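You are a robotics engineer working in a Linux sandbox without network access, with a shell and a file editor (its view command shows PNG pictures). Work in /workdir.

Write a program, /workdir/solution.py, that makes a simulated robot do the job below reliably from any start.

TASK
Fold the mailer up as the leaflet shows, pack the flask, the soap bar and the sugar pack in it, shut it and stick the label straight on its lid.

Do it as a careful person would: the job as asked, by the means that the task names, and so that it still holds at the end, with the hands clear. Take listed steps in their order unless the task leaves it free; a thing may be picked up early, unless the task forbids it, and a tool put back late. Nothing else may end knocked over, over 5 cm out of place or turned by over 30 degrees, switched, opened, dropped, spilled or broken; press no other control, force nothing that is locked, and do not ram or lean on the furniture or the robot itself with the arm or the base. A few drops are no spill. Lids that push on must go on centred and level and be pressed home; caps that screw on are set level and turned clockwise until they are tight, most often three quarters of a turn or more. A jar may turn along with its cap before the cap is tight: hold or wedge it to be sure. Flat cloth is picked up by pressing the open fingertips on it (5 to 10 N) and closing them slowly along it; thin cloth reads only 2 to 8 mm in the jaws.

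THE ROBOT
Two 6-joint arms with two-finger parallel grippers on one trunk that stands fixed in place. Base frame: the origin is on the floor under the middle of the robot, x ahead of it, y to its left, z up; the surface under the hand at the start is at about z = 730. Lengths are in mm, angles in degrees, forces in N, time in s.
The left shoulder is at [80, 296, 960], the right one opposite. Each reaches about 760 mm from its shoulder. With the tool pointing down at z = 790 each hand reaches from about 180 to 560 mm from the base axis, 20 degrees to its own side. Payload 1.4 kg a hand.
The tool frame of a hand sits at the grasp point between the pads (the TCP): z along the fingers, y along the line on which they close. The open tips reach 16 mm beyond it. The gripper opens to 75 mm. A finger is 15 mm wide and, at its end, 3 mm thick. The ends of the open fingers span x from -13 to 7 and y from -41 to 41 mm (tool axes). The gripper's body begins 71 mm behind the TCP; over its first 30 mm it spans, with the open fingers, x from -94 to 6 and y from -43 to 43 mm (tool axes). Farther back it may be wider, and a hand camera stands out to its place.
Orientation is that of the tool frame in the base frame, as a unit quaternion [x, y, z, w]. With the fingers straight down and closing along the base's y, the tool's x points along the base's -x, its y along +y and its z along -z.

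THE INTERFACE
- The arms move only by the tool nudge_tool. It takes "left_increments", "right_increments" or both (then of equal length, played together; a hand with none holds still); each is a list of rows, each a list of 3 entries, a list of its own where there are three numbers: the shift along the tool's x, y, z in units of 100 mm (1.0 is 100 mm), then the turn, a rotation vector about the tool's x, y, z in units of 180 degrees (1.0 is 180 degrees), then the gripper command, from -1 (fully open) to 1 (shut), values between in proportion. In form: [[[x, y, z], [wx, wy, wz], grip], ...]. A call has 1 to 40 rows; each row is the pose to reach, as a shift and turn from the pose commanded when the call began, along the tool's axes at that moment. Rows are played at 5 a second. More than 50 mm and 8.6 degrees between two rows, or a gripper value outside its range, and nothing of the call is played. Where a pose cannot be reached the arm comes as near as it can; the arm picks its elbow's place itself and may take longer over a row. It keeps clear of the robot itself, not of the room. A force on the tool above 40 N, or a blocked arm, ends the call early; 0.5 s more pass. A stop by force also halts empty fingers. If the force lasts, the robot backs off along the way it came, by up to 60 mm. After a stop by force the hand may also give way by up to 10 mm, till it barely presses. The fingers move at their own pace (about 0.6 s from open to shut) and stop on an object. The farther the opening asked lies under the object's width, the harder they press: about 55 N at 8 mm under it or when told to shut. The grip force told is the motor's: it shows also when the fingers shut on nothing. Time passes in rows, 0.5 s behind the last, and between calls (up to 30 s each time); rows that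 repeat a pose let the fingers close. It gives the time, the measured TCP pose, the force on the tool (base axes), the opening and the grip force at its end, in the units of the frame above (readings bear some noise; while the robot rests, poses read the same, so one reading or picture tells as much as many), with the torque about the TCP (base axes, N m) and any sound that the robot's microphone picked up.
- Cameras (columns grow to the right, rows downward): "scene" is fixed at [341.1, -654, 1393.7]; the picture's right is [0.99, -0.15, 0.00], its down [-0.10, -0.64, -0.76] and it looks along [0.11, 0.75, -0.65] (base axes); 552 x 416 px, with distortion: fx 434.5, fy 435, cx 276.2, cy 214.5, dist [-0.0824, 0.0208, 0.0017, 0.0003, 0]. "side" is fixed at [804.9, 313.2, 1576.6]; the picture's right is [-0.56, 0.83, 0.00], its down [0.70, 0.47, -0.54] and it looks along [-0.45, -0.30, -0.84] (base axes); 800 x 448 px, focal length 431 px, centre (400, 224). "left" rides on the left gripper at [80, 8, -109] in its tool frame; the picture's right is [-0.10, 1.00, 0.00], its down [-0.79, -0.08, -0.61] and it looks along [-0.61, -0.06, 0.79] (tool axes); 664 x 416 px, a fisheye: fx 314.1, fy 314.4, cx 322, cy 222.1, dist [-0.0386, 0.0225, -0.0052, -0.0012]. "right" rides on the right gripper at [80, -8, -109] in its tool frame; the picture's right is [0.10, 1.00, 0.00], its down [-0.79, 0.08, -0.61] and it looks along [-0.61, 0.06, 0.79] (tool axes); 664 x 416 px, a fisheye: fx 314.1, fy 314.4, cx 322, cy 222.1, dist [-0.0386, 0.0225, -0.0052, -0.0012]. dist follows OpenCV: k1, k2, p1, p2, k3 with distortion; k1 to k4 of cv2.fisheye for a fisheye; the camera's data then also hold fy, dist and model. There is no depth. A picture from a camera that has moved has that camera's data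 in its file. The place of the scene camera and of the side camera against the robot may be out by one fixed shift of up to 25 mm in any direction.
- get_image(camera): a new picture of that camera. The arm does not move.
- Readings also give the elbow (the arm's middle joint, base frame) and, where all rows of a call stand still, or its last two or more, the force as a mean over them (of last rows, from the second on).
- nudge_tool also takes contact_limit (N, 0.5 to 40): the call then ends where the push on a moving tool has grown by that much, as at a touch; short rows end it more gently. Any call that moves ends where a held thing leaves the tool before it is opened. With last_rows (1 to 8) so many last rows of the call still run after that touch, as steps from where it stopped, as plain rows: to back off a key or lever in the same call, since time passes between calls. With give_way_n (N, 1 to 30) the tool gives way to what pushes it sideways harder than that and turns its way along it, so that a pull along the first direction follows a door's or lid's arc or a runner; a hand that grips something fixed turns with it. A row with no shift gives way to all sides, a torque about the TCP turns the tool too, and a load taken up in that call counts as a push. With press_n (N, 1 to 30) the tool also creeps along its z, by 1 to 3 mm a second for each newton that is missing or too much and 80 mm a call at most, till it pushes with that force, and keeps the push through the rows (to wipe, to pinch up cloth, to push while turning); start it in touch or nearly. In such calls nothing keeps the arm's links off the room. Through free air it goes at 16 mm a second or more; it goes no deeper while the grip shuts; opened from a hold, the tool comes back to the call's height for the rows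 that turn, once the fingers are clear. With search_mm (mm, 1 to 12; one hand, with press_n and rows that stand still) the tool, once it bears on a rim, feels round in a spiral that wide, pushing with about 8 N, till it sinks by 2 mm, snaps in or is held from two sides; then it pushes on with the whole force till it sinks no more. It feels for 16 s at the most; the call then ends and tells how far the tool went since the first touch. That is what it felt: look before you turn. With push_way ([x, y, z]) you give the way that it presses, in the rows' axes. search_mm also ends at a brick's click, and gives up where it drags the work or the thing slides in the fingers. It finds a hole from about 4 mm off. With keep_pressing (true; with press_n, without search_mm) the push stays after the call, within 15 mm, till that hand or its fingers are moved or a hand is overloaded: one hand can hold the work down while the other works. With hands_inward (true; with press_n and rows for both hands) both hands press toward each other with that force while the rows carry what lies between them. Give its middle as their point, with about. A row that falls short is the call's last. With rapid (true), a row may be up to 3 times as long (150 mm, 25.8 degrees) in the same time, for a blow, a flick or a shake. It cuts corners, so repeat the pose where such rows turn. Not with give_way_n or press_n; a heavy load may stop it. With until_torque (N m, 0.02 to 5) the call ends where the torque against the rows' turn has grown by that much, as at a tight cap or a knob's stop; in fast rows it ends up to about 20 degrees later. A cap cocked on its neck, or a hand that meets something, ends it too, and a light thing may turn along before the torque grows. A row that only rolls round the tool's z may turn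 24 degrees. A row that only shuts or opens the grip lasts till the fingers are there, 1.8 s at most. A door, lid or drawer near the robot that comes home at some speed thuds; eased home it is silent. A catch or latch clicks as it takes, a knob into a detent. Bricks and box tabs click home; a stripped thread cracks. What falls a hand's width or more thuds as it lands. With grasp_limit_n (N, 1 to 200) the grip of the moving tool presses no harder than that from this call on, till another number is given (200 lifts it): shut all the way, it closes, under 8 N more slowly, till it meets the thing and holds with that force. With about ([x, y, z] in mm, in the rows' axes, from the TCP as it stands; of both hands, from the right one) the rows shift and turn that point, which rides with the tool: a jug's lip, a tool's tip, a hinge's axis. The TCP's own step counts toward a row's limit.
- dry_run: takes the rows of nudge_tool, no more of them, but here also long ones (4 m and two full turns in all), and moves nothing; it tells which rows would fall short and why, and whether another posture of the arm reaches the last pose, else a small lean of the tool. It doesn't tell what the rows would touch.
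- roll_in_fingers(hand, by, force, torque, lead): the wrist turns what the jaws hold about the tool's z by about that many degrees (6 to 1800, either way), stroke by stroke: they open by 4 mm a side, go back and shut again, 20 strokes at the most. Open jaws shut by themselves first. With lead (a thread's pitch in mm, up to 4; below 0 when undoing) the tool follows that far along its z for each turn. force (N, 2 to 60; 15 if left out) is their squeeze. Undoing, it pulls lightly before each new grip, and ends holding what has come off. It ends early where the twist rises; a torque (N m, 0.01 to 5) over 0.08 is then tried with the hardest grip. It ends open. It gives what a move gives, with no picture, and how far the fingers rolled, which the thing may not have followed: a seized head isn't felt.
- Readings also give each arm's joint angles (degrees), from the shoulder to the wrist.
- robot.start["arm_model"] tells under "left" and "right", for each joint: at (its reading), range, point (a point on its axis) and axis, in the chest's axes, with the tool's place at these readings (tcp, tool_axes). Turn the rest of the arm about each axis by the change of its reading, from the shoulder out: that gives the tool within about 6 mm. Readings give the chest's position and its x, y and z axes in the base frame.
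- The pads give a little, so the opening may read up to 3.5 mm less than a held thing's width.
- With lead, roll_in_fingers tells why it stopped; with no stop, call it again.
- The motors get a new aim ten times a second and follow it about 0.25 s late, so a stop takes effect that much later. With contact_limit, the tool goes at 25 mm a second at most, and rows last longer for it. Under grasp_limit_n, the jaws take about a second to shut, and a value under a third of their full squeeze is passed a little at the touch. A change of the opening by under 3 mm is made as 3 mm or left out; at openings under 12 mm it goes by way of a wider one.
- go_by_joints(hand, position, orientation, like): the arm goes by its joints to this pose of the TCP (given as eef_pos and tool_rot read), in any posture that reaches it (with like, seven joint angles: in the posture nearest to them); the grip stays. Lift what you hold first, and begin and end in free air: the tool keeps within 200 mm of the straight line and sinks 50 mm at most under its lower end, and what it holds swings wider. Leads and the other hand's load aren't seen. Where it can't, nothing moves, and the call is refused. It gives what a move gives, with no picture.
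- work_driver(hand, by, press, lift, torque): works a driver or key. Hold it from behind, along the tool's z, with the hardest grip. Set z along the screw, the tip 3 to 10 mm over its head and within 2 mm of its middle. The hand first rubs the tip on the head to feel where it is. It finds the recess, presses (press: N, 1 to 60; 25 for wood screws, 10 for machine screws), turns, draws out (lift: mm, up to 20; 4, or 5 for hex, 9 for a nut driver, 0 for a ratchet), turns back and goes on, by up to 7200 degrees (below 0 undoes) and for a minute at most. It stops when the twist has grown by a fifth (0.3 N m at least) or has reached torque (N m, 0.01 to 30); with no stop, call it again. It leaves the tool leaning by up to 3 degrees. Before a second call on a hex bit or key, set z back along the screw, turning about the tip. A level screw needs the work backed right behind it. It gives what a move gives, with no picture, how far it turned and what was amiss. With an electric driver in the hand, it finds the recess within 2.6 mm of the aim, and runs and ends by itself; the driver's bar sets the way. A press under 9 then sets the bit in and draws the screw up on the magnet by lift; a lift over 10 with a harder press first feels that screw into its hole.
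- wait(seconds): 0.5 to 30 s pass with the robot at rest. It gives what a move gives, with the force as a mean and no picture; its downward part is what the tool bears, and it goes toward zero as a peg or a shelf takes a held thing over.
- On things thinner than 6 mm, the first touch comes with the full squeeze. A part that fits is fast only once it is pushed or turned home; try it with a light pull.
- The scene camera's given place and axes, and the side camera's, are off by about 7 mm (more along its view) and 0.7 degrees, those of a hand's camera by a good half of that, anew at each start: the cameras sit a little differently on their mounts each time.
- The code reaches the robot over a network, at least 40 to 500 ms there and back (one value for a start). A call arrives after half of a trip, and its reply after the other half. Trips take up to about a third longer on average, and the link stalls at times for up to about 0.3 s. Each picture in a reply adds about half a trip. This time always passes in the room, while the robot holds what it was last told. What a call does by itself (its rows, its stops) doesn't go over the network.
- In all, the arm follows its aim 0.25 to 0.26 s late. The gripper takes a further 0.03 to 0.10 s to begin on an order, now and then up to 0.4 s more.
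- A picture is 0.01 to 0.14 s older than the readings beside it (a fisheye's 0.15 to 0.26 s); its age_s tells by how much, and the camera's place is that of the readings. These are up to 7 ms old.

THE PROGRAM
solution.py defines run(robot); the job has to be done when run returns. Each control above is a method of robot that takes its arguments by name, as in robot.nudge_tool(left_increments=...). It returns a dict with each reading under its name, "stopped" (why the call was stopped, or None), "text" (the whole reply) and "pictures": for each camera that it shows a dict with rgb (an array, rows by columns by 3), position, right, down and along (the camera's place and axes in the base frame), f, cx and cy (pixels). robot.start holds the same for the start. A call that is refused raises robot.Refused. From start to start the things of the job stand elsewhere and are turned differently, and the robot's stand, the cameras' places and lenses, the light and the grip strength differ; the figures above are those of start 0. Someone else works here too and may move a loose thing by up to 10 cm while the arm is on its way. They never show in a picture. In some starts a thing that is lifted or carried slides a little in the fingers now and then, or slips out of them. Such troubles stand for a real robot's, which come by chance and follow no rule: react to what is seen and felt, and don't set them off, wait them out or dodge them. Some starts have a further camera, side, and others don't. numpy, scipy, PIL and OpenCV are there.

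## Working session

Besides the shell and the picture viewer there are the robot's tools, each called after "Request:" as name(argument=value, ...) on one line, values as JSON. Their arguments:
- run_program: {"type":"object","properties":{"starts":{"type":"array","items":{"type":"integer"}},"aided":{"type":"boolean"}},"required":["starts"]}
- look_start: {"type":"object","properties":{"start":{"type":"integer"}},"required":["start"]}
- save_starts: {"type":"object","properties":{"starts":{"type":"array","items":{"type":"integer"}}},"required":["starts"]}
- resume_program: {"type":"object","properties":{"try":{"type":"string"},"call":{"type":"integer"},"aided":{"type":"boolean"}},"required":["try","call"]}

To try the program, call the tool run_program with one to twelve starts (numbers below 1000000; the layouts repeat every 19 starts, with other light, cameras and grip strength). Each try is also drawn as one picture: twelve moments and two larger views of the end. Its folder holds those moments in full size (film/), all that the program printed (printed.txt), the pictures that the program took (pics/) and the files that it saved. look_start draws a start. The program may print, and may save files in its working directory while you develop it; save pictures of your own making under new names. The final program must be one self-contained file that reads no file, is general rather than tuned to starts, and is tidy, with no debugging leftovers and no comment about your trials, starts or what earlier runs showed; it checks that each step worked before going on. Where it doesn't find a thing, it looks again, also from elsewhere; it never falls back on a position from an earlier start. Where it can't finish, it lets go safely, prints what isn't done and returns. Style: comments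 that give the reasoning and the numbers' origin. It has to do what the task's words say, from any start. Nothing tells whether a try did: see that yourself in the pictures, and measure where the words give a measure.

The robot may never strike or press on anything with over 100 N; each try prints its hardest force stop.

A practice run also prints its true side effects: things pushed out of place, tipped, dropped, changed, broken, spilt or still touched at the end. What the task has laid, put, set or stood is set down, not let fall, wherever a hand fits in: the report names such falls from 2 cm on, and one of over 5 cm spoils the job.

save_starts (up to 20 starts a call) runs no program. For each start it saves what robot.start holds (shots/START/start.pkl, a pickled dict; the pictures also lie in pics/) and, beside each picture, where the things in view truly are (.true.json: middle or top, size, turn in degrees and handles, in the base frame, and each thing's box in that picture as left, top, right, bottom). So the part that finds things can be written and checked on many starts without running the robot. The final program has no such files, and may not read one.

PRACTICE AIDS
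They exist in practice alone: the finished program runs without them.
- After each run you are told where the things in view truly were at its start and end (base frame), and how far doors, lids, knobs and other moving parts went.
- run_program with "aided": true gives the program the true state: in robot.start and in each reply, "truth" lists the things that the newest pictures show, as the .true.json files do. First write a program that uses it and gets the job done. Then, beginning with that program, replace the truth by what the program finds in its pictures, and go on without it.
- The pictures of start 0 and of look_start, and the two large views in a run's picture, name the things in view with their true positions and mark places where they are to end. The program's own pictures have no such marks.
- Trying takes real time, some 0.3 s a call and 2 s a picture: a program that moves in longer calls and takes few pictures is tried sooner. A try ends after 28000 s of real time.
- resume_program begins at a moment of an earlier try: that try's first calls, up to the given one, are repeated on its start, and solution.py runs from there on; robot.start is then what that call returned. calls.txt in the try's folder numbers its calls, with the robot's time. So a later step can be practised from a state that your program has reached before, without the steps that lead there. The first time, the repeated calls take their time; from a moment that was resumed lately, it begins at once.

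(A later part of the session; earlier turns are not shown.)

```bash
cd /workdir
cat > tools/ov.sh <<'EOF'
#!/bin/bash
# overview of a run
cd /workdir/runs; for d in $(ls -d $(printf %03d $1)_start* | sort -t t -k3 -n); do echo "== $d last $(grep DONE $d/log.txt | tail -1 | cut -c1-40)"; grep -E "Trouble|RESCUE|GIVEN|heard|Error" $d/log.txt | sed -E 's/Trouble with (.{14})[^:]*/T \1/; s/ODD \[.*heard: /heard /' | cut -c1-${W:-130} | awk '{k=$0; sub(/^\[[0-9]*\] /,"",k)} /heard/ || !s[k]++' | awk '/RESCUE/{r=r" "$1$3; next} {print} END{if(r) print "RESCUE" r}'; done
EOF
chmod +x tools/ov.sh; tools/ov.sh 82; ls runs/082_start2
```

```text
== 082_start0 last [836] DONE 20 stick_label 1s
[541] heard click, click']
[551] heard click, click']
[715] T folding the le: the left wing panel stands at 12 degrees, not 88 or more
RESCUE [398]ro [398]rt [709]lw
== 082_start2 last [456] DONE 8 crease_end 3s
[504] T creasing the r: the right top panel stands at 8 degrees, not 30 or more
[548] T creasing the r: the right top panel stands at 9 degrees, not 30 or more
[636] T creasing the r: the right top panel stands at 1 degrees, not 30 or more
[636] GIVEN UP 9
RESCUE [492]rt [492]ro [624]ri
== 082_start5 last [683] DONE 11 fold_right_side 9s
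[666] T rolling the ri: the right inner wall has not come down
[676] T rolling the ri: the right hand was stopped (stopped in row 5 (right hand): the force on the tool passed its limit at 40 N 
[713] T locking the si: only 0 of the four tabs have clicked home
[824] GIVEN UP 12
RESCUE [597]lt [597]li [597]lo [646]lfe [651]fr [671]rt [671]ri [671]ro [755]rfe
== 082_start11 last [335] DONE 7 raise_panel 8s
[354] T creasing the l: the left hand was stopped (out of reach)
[435] GIVEN UP 8
== 082_start13 last [604] DONE 12 lock_sides 1s
[351] T creasing the l: the left hand was stopped (out of reach)
[572] heard click, click']
[600] heard click, click']
[614] T packing the so: the left hand was stopped (stopped in row 5 (left hand): the held thing left the tool; the commanded pose 
[629] T packing the so: the left hand was stopped (out of reach)
[657] GIVEN UP 13
RESCUE [497]ro [623]lt [651]rt
== 082_start20 last [450] DONE 10 fold_body 24s
[439] T rolling the le: the right hand was stopped (out of reach)
[510] T rolling the ri: the right inner wall has not come down
[573] T rolling the ri: the mailer cannot be made out
[592] T rolling the ri: the left hand finds no free way
[621] GIVEN UP 11
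RESCUE [392]ri [444]lt [444]fr [447]lo [447]li [447]rfe [470]ba [515]rt [570]ro [584]rbe
== 082_start25 last [551] DONE 13 load 3s
[92] T creasing a bac: the right hand was stopped (stopped in row 8 (right hand): the force on the tool passed its limit at 40 N (
[516] heard click, click']
[525] heard click, click']
[554] T packing the su: the left hand was stopped (out of reach)
[610] GIVEN UP 14
RESCUE [103]lbe [404]ri [583]lt [588]rt
== 082_start26 last [516] DONE 11 fold_right_side 4s
[449] T rolling the le: the right hand was stopped (out of reach)
[455] T raising the ba: the right hand was stopped (stopped in row 2 (right hand): the force on the tool passed its limit at 42 N 
[524] heard click, click']
[540] T locking the si: only 2 of the four tabs have clicked home
[651] GIVEN UP 12
RESCUE [424]ro [469]rfe [486]lt [545]rt [550]lfe [640]lo [640]li
== 082_start29 last [854] DONE 17 fold_left_wing 15s
[583] heard click, click']
[592] heard click, click']
[765] T folding the le: the left wing panel stands at 11 degrees, not 88 or more
[805] T folding the le: the left wing panel stands at 21 degrees, not 88 or more
[892] T shutting the l: the lid panel stands at 78 degrees, not 85 or more
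[903] T shutting the l: the right hand was stopped (out of reach)
[922] T shutting the l: the left hand was stopped (stopped in row 6 (left hand): the force on the tool passed its limit at 47 N (t
[975] T shutting the l: the lid panel stands at 81 degrees, not 85 or more
[975] GIVEN UP 18
RESCUE [438]fr [759]lw [820]rt [892]tu [897]li [933]lt [940]ba
== 082_start33 last [818] DONE 20 stick_label 2s
[469] heard click, click']
[517] heard click, click']
[554] T packing the su: the sugar pack is no longer where it was
[701] T folding the le: the left wing panel stands at 12 degrees, not 88 or more
RESCUE [93]lbe [472]fr [564]rt [695]lw [711]li
== 082_start35 last [410] DONE 9 crease_end 3s
[483] T rolling the le: the right hand was stopped (out of reach)
[500] T raising the ba: the left side does not stay rolled
[560] T raising the ba: the right hand has no hold on the card
[663] T raising the ba: the right hand was stopped (stopped in row 2 (right hand): the force on the tool passed its limit at 42 N 
[705] T raising the ba: the left hand has no hold on the card
[705] GIVEN UP 10
RESCUE [510]lfe [548]lo [675]li [675]lbe
== 082_start36 last [779] DONE 18 close 1s
[264] T raising the fr: the right hand was stopped (stopped in row 2 (right hand): the force on the tool passed its limit at 40 N 
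[543] heard click, click']
[571] heard click, click']
[720] T folding the le: the left wing panel stands at 13 degrees, not 88 or more
[805] T laying the lab: the label is not to be seen on the lid
[847] T laying the lab: the label cannot be made out
[987] GIVEN UP 19
RESCUE [391]ri [391]rt [462]fr [714]lw [740]lt [852]li
calls.txt
film
film.png
log.txt
log0.pkl
log1.pkl
log2.pkl
mark_0.pkl
mark_1.pkl
mark_2.pkl
mark_3.pkl
mark_4.pkl
mark_5.pkl
mark_6.pkl
mark_7.pkl
mark_8.pkl
mark_end.pkl
pics
printed.txt
solution.py
```

```bash
cd /workdir && cat tools/lib.py; cat tools/calls.py; cat tools/lg.py
```

```text
import pickle,sys,json,glob,os
import numpy as np
from where import folder,every
np.set_printoptions(precision=2,suppress=True,linewidth=170)
def _load(*names):
    for n in names: exec(compile(open(f'/workdir/src/{n}.py').read(),f'/workdir/src/{n}.py','exec'),globals())
_load(*open('/workdir/src/ORDER').read().split())
import functools
@functools.lru_cache(2)
def log(run):
    if os.path.exists(folder(run)+'/log.pkl'): return pickle.load(open(folder(run)+'/log.pkl','rb'))
    L=sum([pickle.load(open(f,'rb')) for f in sorted(glob.glob(folder(run)+'/log?.pkl'))],[])
    for n,kw,r,ex in L:
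        for p in (r.get('pictures') or {}).values(): p['rgb']=cv2.imdecode(np.frombuffer(p['rgb'],np.uint8),1)[...,::-1].copy()
        if 'P' in ex:
            k=len(ex['x0']); P=np.zeros((k,k)); P[np.triu_indices(k)]=ex['P']; ex['P']=P+np.triu(P,1).T
    return L
def save(im,name='a'): cv2.imwrite(f'/workdir/v/{name}.png',np.ascontiguousarray(im[...,::-1] if im.ndim==3 else im))
def sheet(ims,n):
    h=max(i.shape[0] for i in ims); w=max(i.shape[1] for i in ims)
    ims=[np.pad(i,((0,h-i.shape[0]),(0,w-i.shape[1]),(0,0))) for i in ims]
    ims+=[ims[0]*0]*(-len(ims)%n)
    return np.vstack([np.hstack(ims[i:i+n]) for i in range(0,len(ims),n)])
def bot_from(run,mark):
    def build(o):
        if isinstance(o,tuple) and len(o)==3 and isinstance(o[0],str) and o[0]=='OBJ':
            x=object.__new__(globals()[o[1]]); x.__dict__.update({k:build(v) for k,v in o[2].items()}); return x
        if isinstance(o,dict): return {k:build(v) for k,v in o.items()}
        return o
    b=build(pickle.load(open(folder(run)+f'/mark_{mark}.pkl','rb'))[1]); b.tracker.arms=b.arms; return b
def set_state(b,ex):
    b.tracker.x=ex['x'].copy()
    for h in HANDS:
        a=b.arms[h]; a.q=ex[h]['q']; a.way=ex[h]['way']; a.errors=ex['x'][b.tracker.block[h]]
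def up(b):
    b.__class__=globals().get('Packer',Folder); b.things=getattr(b,'things',{})
    for a in b.arms.values(): a.straight=a.chain(STRAIGHT); a.load=np.zeros((0,3)); a.push=getattr(a,'push',np.zeros(6))
    return b
def why(b,hand,T,opening=0,beside=None,card=None,tip=None):
    a=b.arms[hand]; q=a.solve(T,0); read,true=b.posture(hand,T,opening,tip); free=true[2*len(ROUGH_FINGER):]
    v=dict(joint=a.leeway(q),plat=np.min(np.maximum(read[:,0]-168,read[:,2]-900)-read[:,3]),table=np.min(free[:,2]-free[:,3])-738)
    if beside is not None: v.update(guard=distance(read,beside[0])-35,arms=distance(true,beside[1])-15)
    if card is not None: v['card']=np.min(card.query(free[:,:3])[0]-free[:,3]-4)
    for n,t in b.things.items(): v[n[:5]]=np.min(t.distance(true[:,:3])-true[:,3]-8)
    return f"{hand[0]} q{q.round().astype(int)} "+' '.join(f'{k}={x:.0f}' for k,x in v.items() if x<30)
def nearest(b,hand,T,opening,angles=None,n=3):
    """which panels are nearest to which part of the hand (tool coords)"""
    true=b.posture(hand,T,opening)[1]; out=[]
    for name in PANELS:
        pts=card_points(b.tracker.M,{**b.tracker.angles,**(angles or {})},[name]); dd=cKDTree(pts).query(true[:,:3])[0]-true[:,3]-1.5; k=dd.argmin()
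        out.append((dd[k],name,apply(inv(T),true[k,:3]).round().astype(int).tolist()))
    return ' '.join(f'{nm}:{d:.0f}{p}' for d,nm,p in sorted(out)[:n])
def states(run):
    """(call, true angles, extras, reply) after each call"""
    L=log(run); n0=int(open(folder(run)+'/solution.py').read().split('\nN0 = ')[-1].split('\n')[0]); st={}; out={}
    names={'mailer front wall': 'front', 'mailer back wall': 'back', 'mailer lid': 'lid', 'mailer tuck flap': 'tuck'}
    for s in HANDS: names.update({f'mailer {s} {a}': f'{s} {c}' for a, c in (('inner wall', 'inner'), ('outer wall', 'outer'), ('wall top', 'top'), ('front ear', 'front ear'), ('back ear', 'back ear'), ('lid wing', 'wing'))})
    for i,(nm,kw,r,ex) in enumerate(L):
        for t in r.get('truth') or []:
            if t['name'] in names: st[names[t['name']]]=t['now']
        out[n0+i]=(dict(st),ex,r,nm,kw)
    return out
def force(b,hand,told,q,point=TIP):
    a=b.arms[hand]; T,p,ax=a.chain(q); J=np.cross(ax,apply(T,point)-p)/1000; tau=np.radians(told-q)*STIFFNESS; w=1/(np.radians(a.lag.mean(0))*STIFFNESS)
    return np.linalg.lstsq(J*w[:,None],tau*w,rcond=None)[0]
def stiffness(b,hand,q,point=TIP):
    a=b.arms[hand]; T,p,ax=a.chain(q); J=np.cross(ax,apply(T,point)-p)/1000; return J.T@np.diag(1/STIFFNESS)@J*1000
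def truths(run):
    L=log(run); T={}; out=[]
    for l in L:
        for t in l[2].get('truth') or []: T[t['name']]=t
        out.append(dict(T))
    return out
_G={}
def gains_of(run):
    n=folder(run).split('start')[-1]
    if n not in _G:
        st=pickle.load(open(f'/workdir/shots/{n}/start.pkl','rb')); _G[n]={}
        m=[t for t in json.load(open(glob.glob(f'/workdir/shots/{n}/pics/*scene.true.json')[0]))['things'] if t['name']=='mailer'][0]
        for c in ('scene','left','right'): _G[n][c]=white_balance(Picture(c,st['pictures'][c]),card_points(pose([*m['centre'][:2],TABLE],rot('z',m['yaw'])),{}))
    return _G[n]
def looks(run,need='P'):
    """(call, bot set to that moment, picture, extras, truth) for each picture of a run"""
    L=log(run); b=up(bot_from(run,'end')); b.gains=getattr(b,'gains',None) or gains_of(run); TT=truths(run); w={}
    n0=int(open(folder(run)+'/solution.py').read().split('\nN0 = ')[-1].split('\n')[0])
    for i,(nm,kw,r,ex) in enumerate(L):
        for h in HANDS: w[h]=r.get(h+'_grip_width',w.get(h))
        if nm=='get_image' and need in ex:
            set_state(b,ex)
            for h in HANDS: b.arms[h].width=w[h]
            if 'P' in ex: b.tracker.P=ex['P'].copy(); b.tracker.x=ex['x0'].copy()
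            yield n0+i,b,b.picture(kw['camera'],r['pictures'][kw['camera']]),ex,TT[i]
def overlay(p,tr,mask=True):
    im=np.clip(p.colour,0,255).astype(np.uint8).copy()
    if mask:
        im[is_card(cv2.blur(p.colour,(3,3))),0]=230; im[p.covered>0,2]=160
    poses=panel_poses(tr.M,tr.angles)
    for n in PANELS: cv2.polylines(im,[np.int32(p.project(apply(poses[n],RIMS[n]))[0]*8)],True,(0,255,0),1,cv2.LINE_AA,3)
    return np.ascontiguousarray(im[::-1,::-1]) if p.name in HANDS else im
def small(im,k=0.62): return cv2.resize(im,None,fx=k,fy=k,interpolation=cv2.INTER_AREA)
def layout(n):
    T={}
    for f in glob.glob(f'/workdir/shots/{n}/pics/*.true.json'):
        for t in json.load(open(f))['things']: T[t['name']]=t
    return T
def tpose(t): return pose([*t['centre'][:2],TABLE],rot('z',t['yaw']))
"""calls.py RUN lo hi: fingertips in the true mailer frame (gauge-corrected) and what changed, call by call"""
import sys,re; sys.path.insert(0,'/workdir/tools')
from lib import *
run,lo,hi=sys.argv[1],int(sys.argv[2]),int(sys.argv[3]); S=states(run); TT=truths(run); b=up(bot_from(run,'end')); n0=min(S); last={}; m0=None
def short(k): return ''.join(w[0] for w in k.split()) if ' ' in k else {'lid':'lid'}.get(k,k[:2])
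ref=int(sys.argv[4]) if len(sys.argv)>4 else lo
set_state(b,S[ref][1]); G=b.tracker.M@inv(tpose(TT[ref-n0]['mailer']))
for n in range(lo,min(hi,max(S))+1):
    ang,ex,r,nm,kw=S[n]; m=TT[n-n0]['mailer']; s=''
    if nm=='nudge_tool':
        h='left' if 'left_increments' in kw else 'right'; a=b.arms[h]; set_state(b,ex); q=np.array(r[h+'_joint angles'])[a.USED]
        p=apply(inv(G@tpose(m))@a.true_pose(q,0),TIP); s=f"{h[0]} {p[0]:.0f},{p[1]:.0f},{p[2]:.0f} w{r[h+'_grip_width']:.0f}"
    M=(*m['centre'][:2],m['yaw'],m['tilt']); ch=[]
    if m0 is None or np.abs(np.subtract(M,m0)).max()>1.5: ch.append('M%d,%d,%d'%M[:3]+(f' t{M[3]}' if M[3] else '')); m0=M
    for k,v in ang.items():
        if abs(v-last.get(k,0))>=2.5: ch.append(f'{short(k)}={v:.0f}'); last[k]=v
    odd=[l[:230] for l in r['text'].split('\n') if 'out of reach' in l or 'heard' in l]
    if ch or odd or (s and os.environ.get('ALL')): print(n,s,*ch,*odd)
"""compact view of a run's log: only what changed from line to line"""
import sys,re,glob
from where import folder
f=folder(sys.argv[1])+'/log.txt'; last={}; m0=None; lo=int(sys.argv[2]) if len(sys.argv)>2 else 0; hi=int(sys.argv[3]) if len(sys.argv)>3 else 9999
for l in open(f):
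    l=l.rstrip(); n=re.match(r'\[(\d+)\]',l)
    m=re.search(r' M\[(.*?)\] (\S+) t(\S+)(.*)',l)
    if m:
        M='M'+','.join(str(round(float(x))) for x in m[1].split(','))+f' {float(m[2]):.0f}'+(f' t{m[3]}' if m[3]!='0' else ''); out=[M] if M!=m0 else []; m0=M
        for k,v in re.findall(r'(\w+)=(\S+)',m[4]):
            if abs(float(v)-last.get(k,0))>=1.5: out.append(f'{k}={float(v):.0f}'); last[k]=float(v)
        l=l[:m.start()]+' '+' '.join(out)
    l=re.sub(r'\[([-\d. ]+)\]',lambda x:'['+' '.join(f'{float(v):.0f}' for v in x[1].split())+']',l); l=re.sub(r'(\[[-\d ]+\])\1',r'\1',l).replace('np.float64','')
    if not n or lo<=int(n[1])<=hi: print(l[:200])
```

```bash
cd /workdir && export OMP_NUM_THREADS=1; cat > tools/stops.py <<'EOF'
"""all stops and out-of-reach replies of a run, with the model's clearances for the commanded rows"""
import sys,re; sys.path.insert(0,'/workdir/tools')
from lib import *
for d in sorted(glob.glob(f'/workdir/runs/{int(sys.argv[1]):03d}_start*')):
    run=f"{sys.argv[1]}:{d.split('start')[-1]}"
    if not re.search('out of reach|was stopped',open(d+'/log.txt').read()): continue
    L=sum([pickle.load(open(f,'rb')) for f in sorted(glob.glob(d+'/log?.pkl'))],[]); b=up(bot_from(run,'end')); n0=int(open(d+'/solution.py').read().split('\nN0 = ')[-1].split('\n')[0]); seen=0
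    for i,(nm,kw,r,ex) in enumerate(L):
        if nm=='nudge_tool' and ('out of reach' in r['text'] or r['stopped'] and 'left the tool' not in r['stopped']):
            seen+=1
            if seen>int(os.environ.get('N',2)): break
            h='left' if 'left_increments' in kw else 'right'; a=b.arms[h]; T0=a.read_pose(ex[h]['told']); o=b.arms[other(h)]; res=[]
            for row in kw[h+'_increments']:
                q=a.inverse(T0@twist([*np.multiply(row[0],100),*np.multiply(row[1],180)])); B=balls(a,q,(1-row[2])*37.5); pl=np.maximum(B[:,0]-168,B[:,2]-900)-B[:,3]
                res.append((pl.min(),distance(B,balls(o,ex[o.hand]['told'],10))-35,min((q-a.range[:,0]).min(),(a.range[:,1]-q).min()),q,B[pl.argmin()]))
            t=[l for l in r['text'].split('\n') if 'out of reach' in l or 'stopped' in l][0]; k=re.search(r'row (\d+)',t); k=int(k[1])-1 if k else -1
            print(run,n0+i,h[0],t[:int(os.environ.get('W',200))],f'|{len(res)} rows; plat {res[k][0]:.0f} at {res[k][4].round()} guard {res[k][1]:.0f} joint {res[k][2]:.0f}',res[k][3].round())
EOF
python3 tools/stops.py 82
```

```text
82:0 525 r right hand out of reach, approached as far as the arm can: row 2 (row 2: the arm would meet the robot's body; short by 8.0 mm and 1.0 degrees) |9 rows; plat -10 at [ 174. -145.  833.   16.] guard 25 joint 42 [ 36.  28. 133.  11. 103.  35.]
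82:11 354 l left hand out of reach, approached as far as the arm can: row 15 (row 15: the arm would meet the robot's body; short by 7.0 mm and 2.0 degrees) |17 rows; plat 1 at [168. 152. 901.   0.] guard 25 joint 24 [ 40.  -7. 151.  12.  63. -35.]
82:11 376 l left hand out of reach, approached as far as the arm can: row 15 (row 15: the arm would meet the robot's body; short by 7.0 mm and 2.0 degrees) |17 rows; plat 1 at [169. 152. 901.   0.] guard 25 joint 24 [ 40.  -7. 151.  12.  63. -35.]
82:13 351 l left hand out of reach, approached as far as the arm can: row 15 (row 15: the arm would meet the robot's body; short by 6.0 mm and 2.0 degrees) |17 rows; plat 10 at [178. 163. 876.   0.] guard 25 joint 28 [ 35.  -2. 147.  23.  58. -52.]
82:13 629 l left hand out of reach, approached as far as the arm can: row 11 (row 11: the arm would meet the other arm; short by 20.0 mm and 2.0 degrees) |17 rows; plat 70 at [254. 158. 925.  16.] guard -34 joint 55 [ 26.  14. 120.  23.  97.  25.]
82:20 439 r right hand out of reach, approached as far as the arm can: row 4 (row 4: the arm would meet the robot's body; short by 3.0 mm and 1.0 degrees) |10 rows; plat -9 at [ 175. -113.  844.   16.] guard 25 joint 46 [ 36.  29. 129.  19. 101.  47.]
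82:25 92 r stopped in row 8 (right hand): the force on the tool passed its limit at 40 N (the readings are from after the stop); the commanded pose is now the measured one |8 rows; plat 39 at [223. -87. 739.  16.] guard 25 joint 40 [ 30.  49. 135. -38.  86.  51.]
82:25 554 l left hand out of reach, approached as far as the arm can: row 23 (row 23: the arm would meet the robot's body; short by 10.0 mm and 0.0 degrees) |25 rows; plat -5 at [163. 349. 847.   0.] guard 25 joint 14 [-10. -14. 161.  21. 122.  74.]
82:26 449 r right hand out of reach, approached as far as the arm can: row 4 (row 4: the arm would meet the robot's body; short by 9.0 mm and 2.0 degrees) |10 rows; plat -14 at [ 170. -136.  801.   16.] guard 25 joint 36 [ 37.  29. 139.   1. 110.  43.]
82:26 455 r stopped in row 2 (right hand): the force on the tool passed its limit at 42 N (the readings are from after the stop); the commanded pose is now the measured one |6 rows; plat 27 at [ 211. -110.  813.   16.] guard 25 joint 39 [ 37.  25. 136.  -4. 112.  43.]
82:29 903 r right hand out of reach, approached as far as the arm can: row 18 (row 18: the arm would meet the robot's body; short by 4.0 mm and 0.0 degrees) |20 rows; plat -3 at [165. -39. 893.   0.] guard 25 joint 38 [ 57.   4. 137.  16.  80. -32.]
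82:29 922 l stopped in row 6 (left hand): the force on the tool passed its limit at 47 N (the readings are from after the stop); the commanded pose is now the measured one |7 rows; plat 12 at [180. 166. 848.   0.] guard 25 joint 24 [ 39.  -1. 151.  13.  73. -46.]
82:35 472 l left hand out of reach, approached as far as the arm can: row 4 (row 4: the arm would meet the robot's body; short by 7.0 mm and 1.0 degrees) |9 rows; plat -8 at [176. 112. 845.  16.] guard 25 joint 53 [ 42.  34. 122.  22.  99.  35.]
82:35 483 r right hand out of reach, approached as far as the arm can: row 4 (row 4: the arm would meet the robot's body; short by 3.0 mm and 1.0 degrees) |10 rows; plat -9 at [ 175. -159.  817.   16.] guard 25 joint 36 [ 32.  27. 139.   4. 104.  37.]
82:36 264 r stopped in row 2 (right hand): the force on the tool passed its limit at 40 N (the readings are from after the stop); the commanded pose is now the measured one |7 rows; plat 101 at [269.  94. 739.   0.] guard 25 joint 46 [ 44.  63.  74.  38.  48. -18.]
82:5 573 l left hand out of reach, approached as far as the arm can: row 2 (row 2: the arm would meet the robot's body; short by 4.0 mm and 1.0 degrees) |9 rows; plat -8 at [176.  67. 824.  16.] guard 25 joint 59 [ 49.  38. 116.  22. 109.  43.]
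82:5 589 l left hand out of reach, approached as far as the arm can: row 2 (row 2: the arm would meet the robot's body; short by 12.0 mm and 2.0 degrees) |9 rows; plat -11 at [173.  67. 820.  16.] guard 25 joint 59 [ 49.  39. 116.  22. 109.  44.]
```

```bash
cd /workdir && export OMP_NUM_THREADS=1; cat > /tmp/a.py <<'EOF'
import sys; sys.path.insert(0,'/workdir/tools')
from lib import *
for run,n in (('82:20',439),('82:26',449),('82:35',483)):
    L=log(run); b=up(bot_from(run,'end')); a=b.arms['right']
    for i in range(n-1,n+12):
        nm,kw,r,ex=L[i]
        if nm=='get_image': continue
        s=''
        if 'right_increments' in kw:
            row=kw['right_increments'][-1]; T=a.read_pose(ex['right']['told'])@twist([*np.multiply(row[0],100),*np.multiply(row[1],180)]); s=f"told0 {a.read_pose(ex['right']['told'])[:3,3].round()} cmd {T[:3,3].round()}"
        if s or i<n+3: print(run,i,nm[:5],[k[:5] for k in kw][:1],np.round(r['right_eef_pos']),np.round(r['right_force']),s)
for run,n,h,k in (('82:13',351,'left',14),('82:11',354,'left',14),('82:25',554,'left',22),('82:29',903,'right',17)):
    L=log(run); b=up(bot_from(run,'end')); a=b.arms[h]; nm,kw,r,ex=L[n]
    for kk in (k-1,k):
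        row=kw[h+'_increments'][kk]; T=a.read_pose(ex[h]['told'])@twist([*np.multiply(row[0],100),*np.multiply(row[1],180)]); q=a.inverse(T); B=balls(a,q,(1-row[2])*37.5); pl=np.maximum(B[:,0]-168,B[:,2]-900)-B[:,3]
        print(run,kk,'open',(1-row[2])*37.5,'plat',pl.min().round(),'tool pt',apply(inv(T),B[pl.argmin(),:3]).round(),'-x in tool',(-T[0,:3]).round(2),'tcp',T[:3,3].round())
EOF
python3 /tmp/a.py
```

```text
82:20 438 nudge ['right'] [ 311. -115.  772.] [ 0.  1. -0.] told0 [ 318. -109.  784.] cmd [ 311. -114.  774.]
82:20 439 nudge ['right'] [ 313. -116.  764.] [ 1.  0. 16.] told0 [ 311. -114.  774.] cmd [ 280. -137.  739.]
82:20 440 go_by ['hand'] [ 313. -116.  764.] [ 2.  1. 16.] 
82:20 441 wait ['secon'] [ 313. -116.  764.] [ 2.  2. 16.] 
82:20 445 nudge ['right'] [ 296. -134.  750.] [-0. -1. 12.] told0 [ 313. -116.  763.] cmd [ 313. -119.  760.]
82:20 446 nudge ['right'] [ 286. -130.  832.] [ 0. -1. -3.] told0 [ 313. -119.  760.] cmd [ 309. -112.  863.]
82:26 448 nudge ['right'] [ 358. -125.  768.] [-0. -1.  0.] told0 [ 361. -124.  776.] cmd [ 359. -123.  769.]
82:26 449 nudge ['right'] [ 352. -126.  759.] [-2.  0. 19.] told0 [ 359. -123.  769.] cmd [ 296. -157.  721.]
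82:26 450 go_by ['hand'] [ 352. -126.  759.] [-1.  0. 18.] 
82:26 451 wait ['secon'] [ 352. -126.  759.] [-1.  1. 18.] 
82:26 455 nudge ['right'] [ 344. -132.  749.] [-2.  0.  2.] told0 [ 352. -126.  759.] cmd [ 350. -127.  758.]
82:26 460 nudge ['right'] [ 344. -134.  750.] [-2.  1.  2.] told0 [ 343. -132.  749.] cmd [ 340. -135.  745.]
82:35 482 nudge ['right'] [ 352. -144.  770.] [-0. -1.  2.] told0 [ 356. -142.  777.] cmd [ 351. -145.  767.]
82:35 483 nudge ['right'] [ 348. -146.  763.] [-4. -0. 23.] told0 [ 351. -145.  767.] cmd [ 294. -173.  727.]
82:35 484 go_by ['hand'] [ 347. -147.  762.] [-5.  0. 23.] 
82:35 485 wait ['secon'] [ 347. -147.  762.] [-5.  1. 23.] 
82:35 489 nudge ['right'] [ 347. -146.  762.] [-4. -0. 21.] told0 [ 348. -146.  763.] cmd [ 315. -163.  743.]
82:13 13 open 0.0 plat 26.0 tool pt [  6. -40. -60.] -x in tool [ 0.13 -0.98  0.12] tcp [226. 134. 831.]
82:13 14 open 0.0 plat 10.0 tool pt [  6. -40. -60.] -x in tool [ 0.03 -0.99  0.17] tcp [208. 123. 824.]
82:11 13 open 0.0 plat 16.0 tool pt [  6. -43. -85.] -x in tool [ 0.25 -0.97 -0.02] tcp [229. 113. 837.]
82:11 14 open 0.0 plat 1.0 tool pt [  6. -43. -85.] -x in tool [ 0.17 -0.99  0.02] tcp [210. 103. 830.]
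82:25 21 open 70.0 plat -3.0 tool pt [  7.  62. -55.] -x in tool [ 0.01  0.99 -0.1 ] tcp [232. 382. 823.]
82:25 22 open 70.0 plat -5.0 tool pt [  7.  62. -55.] -x in tool [ 0.01  0.99 -0.1 ] tcp [230. 381. 810.]
82:29 16 open 40.0 plat 1.0 tool pt [  7.  47. -55.] -x in tool [-0.05  1.   -0.06] tcp [219. -44. 853.]
82:29 17 open 40.0 plat -3.0 tool pt [-32.  47. -55.] -x in tool [-0.04  1.   -0.06] tcp [217. -44. 833.]
```

```bash
cd /workdir && cat > exp/reach.py <<'EOF'
def experiment(d):
    b = d.bot = Job(d); h = 'left'; a = b.arms[h]
    def say(tag, r): d.say(tag, r[h + '_eef_pos'], [l[:170] for l in r['text'].split('\n') if 'reach' in l or 'short' in l])
    b.tracker.put(pose([900, 0, 730]))
    b.park('right')
    for opening in (0, 75):
      for R in (upright(90), upright(90, 0, 20), upright(90, 0, -20), upright(180, 30), upright(135, 30)):
        b.travel(h, pose([330, 150, 830], R), opening); T0 = a.read_pose(a.told)
        rows = [[(T0[:3, :3].T @ [-k * 0.04, 0, 0]).tolist(), [0, 0, 0], 1 - opening / 37.5] for k in range(1, 41)]
        r = d.dry_run(left_increments=rows); k = re.search(r'row (\d+)', r['text'])
        if k:
            T = pose([-4 * int(k[1]), 0, 0]) @ T0; B = balls(a, a.inverse(T), opening)
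            d.say(opening, T[0, :3].round(2), T[0, 3].round(), (np.maximum(B[:, 0] - 168, B[:, 2] - 900) - B[:, 3]).min().round(), r['text'][:150])
    b.travel(h, pose([260, 150, 830], upright(90)), 0); T0 = a.read_pose(a.told); say('start', b.reply)
    def rows(*xs): return [[(T0[:3, :3].T @ [x / 100, 0, 0]).tolist(), [0, 0, 0], 1] for x in xs]
    say('in', d.nudge_tool(left_increments=rows(-35, -80, -80, -80)))
    say('out', d.nudge_tool(left_increments=rows(45, 80, 80, 80)))
EOF
python3 tools/build.py reach
```

```text
(no output)
```

Request:
run_program(starts=[4])

```text
start 4: the program ran to its end; ended at 46 s after 28 calls; force stops 0; side effects: none; picture: runs/083_start4/film.png
truly, at the start (base frame, mm): mailer middle [370.0, -72.0, 731.0], turned -112.0 degrees; flask middle [427.0, 319.0, 740.0], turned -148.0 degrees; mailer inside top [373.0, -74.0, 733.0], turned -112.0 degrees; soap bar middle [370.0, 218.0, 740.0], turned -178.0 degrees; sugar pack middle [587.0, 138.0, 740.0], turned 60.0 degrees; label middle [586.0, -353.0, 805.0], turned -101.0 degrees; mailer left inner wall middle [445.0, 118.0, 731.0], turned to 0.0 degrees (shut 90.0, open 0.0); mailer left wall top middle [432.0, 86.0, 731.0], turned to 0.0 degrees (shut 90.0, open 0.0); mailer left front ear middle [333.0, 78.0, 731.0], turned to -0.0 degrees (shut 90.0, open 0.0); mailer left outer wall middle [420.0, 53.0, 731.0], turned to -0.0 degrees (shut 90.0, open 0.0); mailer left back ear middle [499.0, 12.0, 731.0], turned to 0.0 degrees (shut 90.0, open 0.0); mailer right inner wall middle [294.0, -262.0, 731.0], turned to 0.0 degrees (shut 90.0, open 0.0); mailer front wall middle [286.0, -39.0, 731.0], turned to 0.0 degrees (shut 90.0, open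 0.0); mailer right wall top middle [307.0, -230.0, 731.0], turned to 0.0 degrees (shut 90.0, open 0.0); mailer right outer wall middle [320.0, -198.0, 731.0], turned to -0.0 degrees (shut 90.0, open 0.0); mailer right back ear middle [406.0, -222.0, 731.0], turned to 0.0 degrees (shut 90.0, open 0.0)
truly, at the end (base frame, mm): mailer middle [370.0, -72.0, 731.0], turned -112.0 degrees; flask middle [427.0, 319.0, 740.0], turned -148.0 degrees; mailer inside top [373.0, -74.0, 733.0], turned -112.0 degrees; soap bar middle [370.0, 218.0, 740.0], turned -178.0 degrees; sugar pack middle [587.0, 138.0, 740.0], turned 60.0 degrees; label middle [586.0, -353.0, 805.0], turned -101.0 degrees; mailer left front ear middle [333.0, 78.0, 731.0], turned to -0.0 degrees (shut 90.0, open 0.0); mailer front wall middle [286.0, -39.0, 731.0], turned to 0.0 degrees (shut 90.0, open 0.0); mailer left wall top middle [432.0, 86.0, 731.0], turned to 0.0 degrees (shut 90.0, open 0.0); mailer left outer wall middle [420.0, 53.0, 731.0], turned to -0.0 degrees (shut 90.0, open 0.0); mailer left inner wall middle [445.0, 118.0, 731.0], turned to 0.0 degrees (shut 90.0, open 0.0); mailer right inner wall middle [294.0, -262.0, 731.0], turned to 0.0 degrees (shut 90.0, open 0.0); mailer right wall top middle [307.0, -230.0, 731.0], turned to 0.0 degrees (shut 90.0, open 0.0); mailer left back ear middle [499.0, 12.0, 731.0], turned to 0.0 degrees (shut 90.0, open 0.0); mailer right outer wall middle [320.0, -198.0, 731.0], turned to -0.0 degrees (shut 90.0, open 0.0); mailer right back ear middle [406.0, -222.0, 731.0], turned to 0.0 degrees (shut 90.0, open 0.0)
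truly, parts that move: mailer left inner wall turns from 90 (shut) to 0 (open) degrees: 0 at the start, 0 to 0 on the way, 0 at the end; mailer left wall top turns from 90 (shut) to 0 (open) degrees: 0 at the start, 0 to 0 on the way, 0 at the end; mailer left front ear turns from 90 (shut) to 0 (open) degrees: -0 at the start, -0 to -0 on the way, -0 at the end; mailer left outer wall turns from 90 (shut) to 0 (open) degrees: -0 at the start, -0 to -0 on the way, -0 at the end; mailer left back ear turns from 90 (shut) to 0 (open) degrees: 0 at the start, 0 to 0 on the way, 0 at the end; mailer right inner wall turns from 90 (shut) to 0 (open) degrees: 0 at the start, 0 to 0 on the way, 0 at the end; mailer front wall turns from 90 (shut) to 0 (open) degrees: 0 at the start, 0 to 0 on the way, 0 at the end; mailer right wall top turns from 90 (shut) to 0 (open) degrees: 0 at the start, 0 to 0 on the way, 0 at the end
```

```bash
cd /workdir && cat runs/083*/log.txt | cut -c1-260 | grep -v ODD
```

```text
[7] 0 [ 0.02  1.   -0.02] 177.0 -18.0 left hand would fall short: row 37, 38, 39, 40 (row 37: the arm would meet the robot's body; short by 4.0 mm and 0.0 degrees; no clear posture reaches
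[11] 0 [-0.01  0.93  0.37] 183.0 -26.0 left hand would fall short: row 37, 38, 39, 40 (row 37: the arm would meet the robot's body; short by 6.0 mm and 0.0 degrees; no clear posture reaches
[13] 0 [-0.85 -0.02  0.53] 181.0 -27.0 left hand would fall short: row 38, 39, 40 (row 38: the arm would meet the robot's body; short by 5.0 mm and 0.0 degrees; no clear posture reaches the
[15] 0 [-0.59  0.71  0.37] 200.0 -27.0 left hand would fall short: row 33, 34, 35, 36, 37, 38, 39, 40 (row 33: the arm would meet the robot's body; short by 7.0 mm and 0.0 degrees; no clear
[17] 75 [ 0.02  1.   -0.01] 211.0 -20.0 left hand would fall short: row 30, 31, 32, 33, 34, 35, 36, 37, 38, 39, 40 (row 30: the arm would meet the robot's body; short by 6.0 mm and 0.0 degre
[19] 75 [-0.    0.93 -0.36] 203.0 -8.0 left hand would fall short: row 32, 33, 34, 35, 36, 37, 38, 39, 40 (row 32: the arm would meet the robot's body; short by 5.0 mm and 0.0 degrees; no c
[21] 75 [-0.01  0.93  0.37] 231.0 -18.0 left hand would fall short: row 25, 26, 27, 28, 29, 30, 31, 32, 33, 34, 35, 36, 37, 38, 39, 40 (row 25: the arm would meet the robot's body; short by 
[23] 75 [-0.85 -0.02  0.53] 181.0 -27.0 left hand would fall short: row 38, 39, 40 (row 38: the arm would meet the robot's body; short by 6.0 mm and 0.0 degrees; no clear posture reaches the
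[25] 75 [-0.59  0.71  0.37] 212.0 -27.0 left hand would fall short: row 30, 31, 32, 33, 34, 35, 36, 37, 38, 39, 40 (row 30: the arm would meet the robot's body; short by 4.0 mm and 0.0 degre
[26] start [258.8, 151.4, 829.7] []
[27] in [181.8, 149.9, 829.2] []
[28] out [256.4, 152.2, 827.7] []
[28] MARK end
```

```bash
cd /workdir && export OMP_NUM_THREADS=1; cat > /tmp/a.py <<'EOF'
import sys,re; sys.path.insert(0,'/workdir/tools')
from lib import *
from multiprocessing import Pool
def one(n):
    run=f'82:{n}'; L=sum([pickle.load(open(f,'rb')) for f in sorted(glob.glob(folder(run)+'/log?.pkl'))],[]); b=up(bot_from(run,'2')); ok=[]; bad=[]
    m=[t for l in L[:pickle.load(open(folder(run)+'/mark_2.pkl','rb'))[0]+1] for t in l[2].get('truth') or [] if t['name']=='mailer'][-1]; G=tpose(m)@inv(b.tracker.M)
    for i,(nm,kw,r,ex) in enumerate(L):
        if nm!='nudge_tool' or r['stopped']: continue
        h='left' if 'left_increments' in kw else 'right'; a=b.arms[h]; T0=a.read_pose(ex[h]['told']); t=[l for l in r['text'].split('\n') if 'out of reach' in l]
        if t and 'body' not in t[0]: continue
        k=int(re.search(r'row (\d+)',t[0])[1])-1 if t else -1; row=kw[h+'_increments'][k]
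        q=a.inverse(T0@twist([*np.multiply(row[0],100),*np.multiply(row[1],180)])); rd,tr=placed(a,q,(1-row[2])*37.5); tg=tr.copy(); tg[:,:3]=apply(G,tr[:,:3])
        v=[int(round((np.maximum(B[:,0]-168,B[:,2]-900)-B[:,3]).min())) for B in (rd,tr,tg)]
        if t: bad.append((h[0],*v,float(re.search(r'by ([\d.]+)',t[0])[1])))
        elif not bad: ok.append((h[0],*v))
    return n,np.round(L[0][2]['chest position']).tolist(),'ok',sorted(ok,key=lambda v:v[3])[:1],'bad',bad[:2]
with Pool(2) as p:
    for r in p.imap(one,[0,2,5,11,13,20,25,26,29,33,35,36]): print(*r)
EOF
python3 /tmp/a.py
```

```text
0 [-0.0, -0.0, 960.0] ok [('l', -2, -3, 0)] bad [('r', -10, -9, -4, 8.0)]
2 [0.0, 0.0, 960.0] ok [('r', -2, 2, 1)] bad []
5 [0.0, -0.0, 960.0] ok [('l', -4, -5, -8)] bad [('l', -8, -8, -11, 4.0), ('l', -11, -11, -15, 12.0)]
11 [0.0, -0.0, 960.0] ok [('l', -9, -4, -2)] bad [('l', 1, 0, 3, 7.0), ('l', 1, 0, 4, 7.0)]
13 [0.0, 0.0, 960.0] ok [('l', -7, 1, -8)] bad [('l', 10, 14, 7, 6.0)]
20 [-0.0, 0.0, 960.0] ok [('r', -10, -12, -11)] bad [('r', -9, -11, -10, 3.0)]
25 [-0.0, 0.0, 960.0] ok [('r', 0, -12, 3)] bad [('l', -5, -21, -3, 10.0), ('l', -12, -28, -10, 5.0)]
26 [-0.0, 0.0, 960.0] ok [('r', -1, 3, -4)] bad [('r', -14, -9, -15, 9.0), ('r', -13, -8, -15, 11.0)]
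29 [0.0, 0.0, 960.0] ok [('l', -11, -9, -13)] bad [('r', -3, -3, -7, 4.0)]
33 [0.0, -0.0, 960.0] ok [('r', -1, -5, -5)] bad []
35 [0.0, 0.0, 960.0] ok [('r', -4, -3, -3)] bad [('l', -8, -8, -6, 7.0), ('r', -9, -8, -11, 3.0)]
36 [-0.0, -0.0, 960.0] ok [('r', -3, -2, -4)] bad []
```

```bash
cd /workdir && export OMP_NUM_THREADS=1; cat > /tmp/a.py <<'EOF'
import sys,re; sys.path.insert(0,'/workdir/tools')
from lib import *
from multiprocessing import Pool
def one(n):
    run=f'82:{n}'; L=sum([pickle.load(open(f,'rb')) for f in sorted(glob.glob(folder(run)+'/log?.pkl'))],[]); b=up(bot_from(run,'2')); out=[]
    for i,(nm,kw,r,ex) in enumerate(L):
        if nm!='nudge_tool' or r['stopped']: continue
        h='left' if 'left_increments' in kw else 'right'; a=b.arms[h]; T0=a.read_pose(ex[h]['told']); t=[l for l in r['text'].split('\n') if 'out of reach' in l]
        k=int(re.search(r'row (\d+)',t[0])[1])-1 if t else -1; row=kw[h+'_increments'][k]
        q=a.inverse(T0@twist([*np.multiply(row[0],100),*np.multiply(row[1],180)])); B=balls(a,q,(1-row[2])*37.5)
        if (np.maximum(B[:,0]-168,B[:,2]-900)-B[:,3]).min()<30: out.append((bool(t),h,q.round(1).tolist(),round((1-row[2])*37.5)))
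    return out
with Pool(2) as p: A=sum(p.map(one,[0,2,5,11,13,20,25,26,29,33,35,36]),[])
A.sort(key=lambda a:-a[0]); K=[]
for a in A:
    if all(k[1]!=a[1] or np.abs(np.subtract(k[2],a[2])).max()>(4 if a[0] else 11) for k in K): K.append(a)
print(len(A),len(K))
open('/workdir/exp/reach.py','w').write(f'K = {K}\n'+'''
def experiment(d):
    b = d.bot = Job(d); out = []
    b.tracker.put(pose([900, 0, 730]))
    b.park('right'); b.park('left')
    for bad, h, q, opening in K:
        a = b.arms[h]; T0 = a.read_pose(a.told); T = a.read_pose(np.array(q)); rows = []
        for P in [pose([60, 0, 120]) @ T] + [pose([45 - 3 * k, 0, 0]) @ T for k in range(39)]:
            s = untwist(inv(T0) @ P); rows.append([(s[:3] / 100).tolist(), (s[3:] / 180).tolist(), 1 - opening / 37.5])
        out.append((bad, h, q, opening, d.r.dry_run(**{h + '_increments': rows})['text']))
    pickle.dump(out, open('rays.pkl', 'wb'))
    h = 'left'; a = b.arms[h]
    def say(tag, r): d.say(tag, r[h + '_eef_pos'], [l[:170] for l in r['text'].split('\\n') if 'reach' in l or 'short' in l])
    b.travel(h, pose([230, 150, 830], upright(90)), 0); T0 = a.read_pose(a.told); say('start', b.reply)
    def rows(*xs): return [[(T0[:3, :3].T @ [x / 100, 0, 0]).tolist(), [0, 0, 0], 1] for x in xs]
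    say('in', d.nudge_tool(left_increments=rows(-35, -80, -80, -80)))
    say('out', d.nudge_tool(left_increments=rows(45, 80, 80, 80)))
''')
EOF
python3 /tmp/a.py; python3 tools/build.py reach
```

```text
940 186
```

Request:
run_program(starts=[4,13], aided=true)

```text
start 4: the program ran to its end; ended at 53 s after 195 calls; force stops 0; side effects: none; picture: runs/084_start4/film.png
truly, at the start (base frame, mm): mailer middle [370.0, -72.0, 731.0], turned -112.0 degrees; flask middle [427.0, 319.0, 740.0], turned -148.0 degrees; mailer inside top [373.0, -74.0, 733.0], turned -112.0 degrees; soap bar middle [370.0, 218.0, 740.0], turned -178.0 degrees; sugar pack middle [587.0, 138.0, 740.0], turned 60.0 degrees; label middle [586.0, -353.0, 805.0], turned -101.0 degrees; mailer left inner wall middle [445.0, 118.0, 731.0], turned to 0.0 degrees (shut 90.0, open 0.0); mailer left wall top middle [432.0, 86.0, 731.0], turned to 0.0 degrees (shut 90.0, open 0.0); mailer left front ear middle [333.0, 78.0, 731.0], turned to -0.0 degrees (shut 90.0, open 0.0); mailer left outer wall middle [420.0, 53.0, 731.0], turned to -0.0 degrees (shut 90.0, open 0.0); mailer left back ear middle [499.0, 12.0, 731.0], turned to 0.0 degrees (shut 90.0, open 0.0); mailer right inner wall middle [294.0, -262.0, 731.0], turned to 0.0 degrees (shut 90.0, open 0.0); mailer front wall middle [286.0, -39.0, 731.0], turned to 0.0 degrees (shut 90.0, open 0.0); mailer right wall top middle [307.0, -230.0, 731.0], turned to 0.0 degrees (shut 90.0, open 0.0); mailer right outer wall middle [320.0, -198.0, 731.0], turned to -0.0 degrees (shut 90.0, open 0.0); mailer right back ear middle [406.0, -222.0, 731.0], turned to 0.0 degrees (shut 90.0, open 0.0)
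truly, at the end (base frame, mm): mailer middle [370.0, -72.0, 731.0], turned -112.0 degrees; flask middle [427.0, 319.0, 740.0], turned -148.0 degrees; mailer inside top [373.0, -74.0, 733.0], turned -112.0 degrees; soap bar middle [370.0, 218.0, 740.0], turned -178.0 degrees; sugar pack middle [587.0, 138.0, 740.0], turned 60.0 degrees; label middle [586.0, -353.0, 805.0], turned -101.0 degrees; mailer left front ear middle [333.0, 78.0, 731.0], turned to -0.0 degrees (shut 90.0, open 0.0); mailer front wall middle [286.0, -39.0, 731.0], turned to 0.0 degrees (shut 90.0, open 0.0); mailer left wall top middle [432.0, 86.0, 731.0], turned to 0.0 degrees (shut 90.0, open 0.0); mailer left outer wall middle [420.0, 53.0, 731.0], turned to -0.0 degrees (shut 90.0, open 0.0); mailer left inner wall middle [445.0, 118.0, 731.0], turned to 0.0 degrees (shut 90.0, open 0.0); mailer right inner wall middle [294.0, -262.0, 731.0], turned to 0.0 degrees (shut 90.0, open 0.0); mailer right wall top middle [307.0, -230.0, 731.0], turned to 0.0 degrees (shut 90.0, open 0.0); mailer left back ear middle [499.0, 12.0, 731.0], turned to 0.0 degrees (shut 90.0, open 0.0); mailer right outer wall middle [320.0, -198.0, 731.0], turned to -0.0 degrees (shut 90.0, open 0.0); mailer right back ear middle [406.0, -222.0, 731.0], turned to 0.0 degrees (shut 90.0, open 0.0)
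truly, parts that move: mailer left inner wall turns from 90 (shut) to 0 (open) degrees: 0 at the start, 0 to 0 on the way, 0 at the end; mailer left wall top turns from 90 (shut) to 0 (open) degrees: 0 at the start, 0 to 0 on the way, 0 at the end; mailer left front ear turns from 90 (shut) to 0 (open) degrees: -0 at the start, -0 to -0 on the way, -0 at the end; mailer left outer wall turns from 90 (shut) to 0 (open) degrees: -0 at the start, -0 to -0 on the way, -0 at the end; mailer left back ear turns from 90 (shut) to 0 (open) degrees: 0 at the start, 0 to 0 on the way, 0 at the end; mailer right inner wall turns from 90 (shut) to 0 (open) degrees: 0 at the start, 0 to 0 on the way, 0 at the end; mailer front wall turns from 90 (shut) to 0 (open) degrees: 0 at the start, 0 to 0 on the way, 0 at the end; mailer right wall top turns from 90 (shut) to 0 (open) degrees: 0 at the start, 0 to 0 on the way, 0 at the end

start 13: the program ran to its end; ended at 59 s after 195 calls; force stops 0; side effects: none; picture: runs/084_start13/film.png
truly, at the start (base frame, mm): mailer middle [283.0, -17.0, 731.0], turned -114.0 degrees; flask middle [287.0, 398.0, 740.0], turned -154.0 degrees; mailer inside top [287.0, -19.0, 733.0], turned -114.0 degrees; soap bar middle [598.0, 385.0, 740.0], turned 64.0 degrees; sugar pack middle [529.0, 215.0, 740.0], turned -71.0 degrees; label middle [279.0, -311.0, 805.0], turned -106.0 degrees; mailer back wall middle [366.0, -54.0, 731.0], turned to -0.0 degrees (shut 90.0, open 0.0); mailer right back ear middle [313.0, -169.0, 731.0], turned to 0.0 degrees (shut 90.0, open 0.0); mailer right outer wall middle [228.0, -141.0, 731.0], turned to -0.0 degrees (shut 90.0, open 0.0); mailer lid middle [447.0, -90.0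, 731.0], turned to -0.0 degrees (shut 90.0, open 0.0); mailer right wall top middle [214.0, -173.0, 731.0], turned to 0.0 degrees (shut 90.0, open 0.0); mailer left inner wall middle [366.0, 169.0, 731.0], turned to 0.0 degrees (shut 90.0, open 0.0); mailer right lid wing middle [401.0, -196.0, 731.0], turned to 0.0 degrees (shut 90.0, open 0.0); mailer front wall middle [200.0, 19.0, 731.0], turned to 0.0 degrees (shut 90.0, open 0.0); mailer left back ear middle [416.0, 62.0, 731.0], turned to 0.0 degrees (shut 90.0, open 0.0); mailer left wall top middle [352.0, 138.0, 731.0], turned to 0.0 degrees (shut 90.0, open 0.0)
truly, at the end (base frame, mm): mailer middle [283.0, -17.0, 731.0], turned -114.0 degrees; flask middle [287.0, 398.0, 740.0], turned -154.0 degrees; mailer inside top [287.0, -19.0, 733.0], turned -114.0 degrees; soap bar middle [598.0, 385.0, 740.0], turned 64.0 degrees; sugar pack middle [529.0, 215.0, 740.0], turned -71.0 degrees; label middle [279.0, -311.0, 805.0], turned -106.0 degrees; mailer left front ear middle [253.0, 134.0, 731.0], turned to -0.0 degrees (shut 90.0, open 0.0); mailer left outer wall middle [338.0, 106.0, 731.0], turned to -0.0 degrees (shut 90.0, open 0.0); mailer left wall top middle [352.0, 138.0, 731.0], turned to 0.0 degrees (shut 90.0, open 0.0); mailer left inner wall middle [366.0, 169.0, 731.0], turned to 0.0 degrees (shut 90.0, open 0.0); mailer front wall middle [200.0, 19.0, 731.0], turned to 0.0 degrees (shut 90.0, open 0.0); mailer left back ear middle [416.0, 62.0, 731.0], turned to 0.0 degrees (shut 90.0, open 0.0); label feeder middle [336.0, -327.0, 767.0], turned -106.0 degrees; mailer back wall middle [366.0, -54.0, 731.0], turned to -0.0 degrees (shut 90.0, open 0.0); mailer right front ear middle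 [150.0, -96.0, 731.0], turned to -0.0 degrees (shut 90.0, open 0.0); mailer left lid wing middle [494.0, 15.0, 731.0], turned to 0.0 degrees (shut 90.0, open 0.0)
truly, parts that move: mailer back wall turns from 90 (shut) to 0 (open) degrees: -0 at the start, -0 to -0 on the way, -0 at the end; mailer right back ear turns from 90 (shut) to 0 (open) degrees: 0 at the start, 0 to 0 on the way, 0 at the end; mailer right outer wall turns from 90 (shut) to 0 (open) degrees: -0 at the start, -0 to -0 on the way, -0 at the end; mailer lid turns from 90 (shut) to 0 (open) degrees: -0 at the start, -0 to -0 on the way, -0 at the end; mailer right wall top turns from 90 (shut) to 0 (open) degrees: 0 at the start, 0 to 0 on the way, 0 at the end; mailer left inner wall turns from 90 (shut) to 0 (open) degrees: 0 at the start, 0 to 0 on the way, 0 at the end; mailer right lid wing turns from 90 (shut) to 0 (open) degrees: 0 at the start, 0 to 0 on the way, 0 at the end; mailer front wall turns from 90 (shut) to 0 (open) degrees: 0 at the start, 0 to 0 on the way, 0 at the end
```

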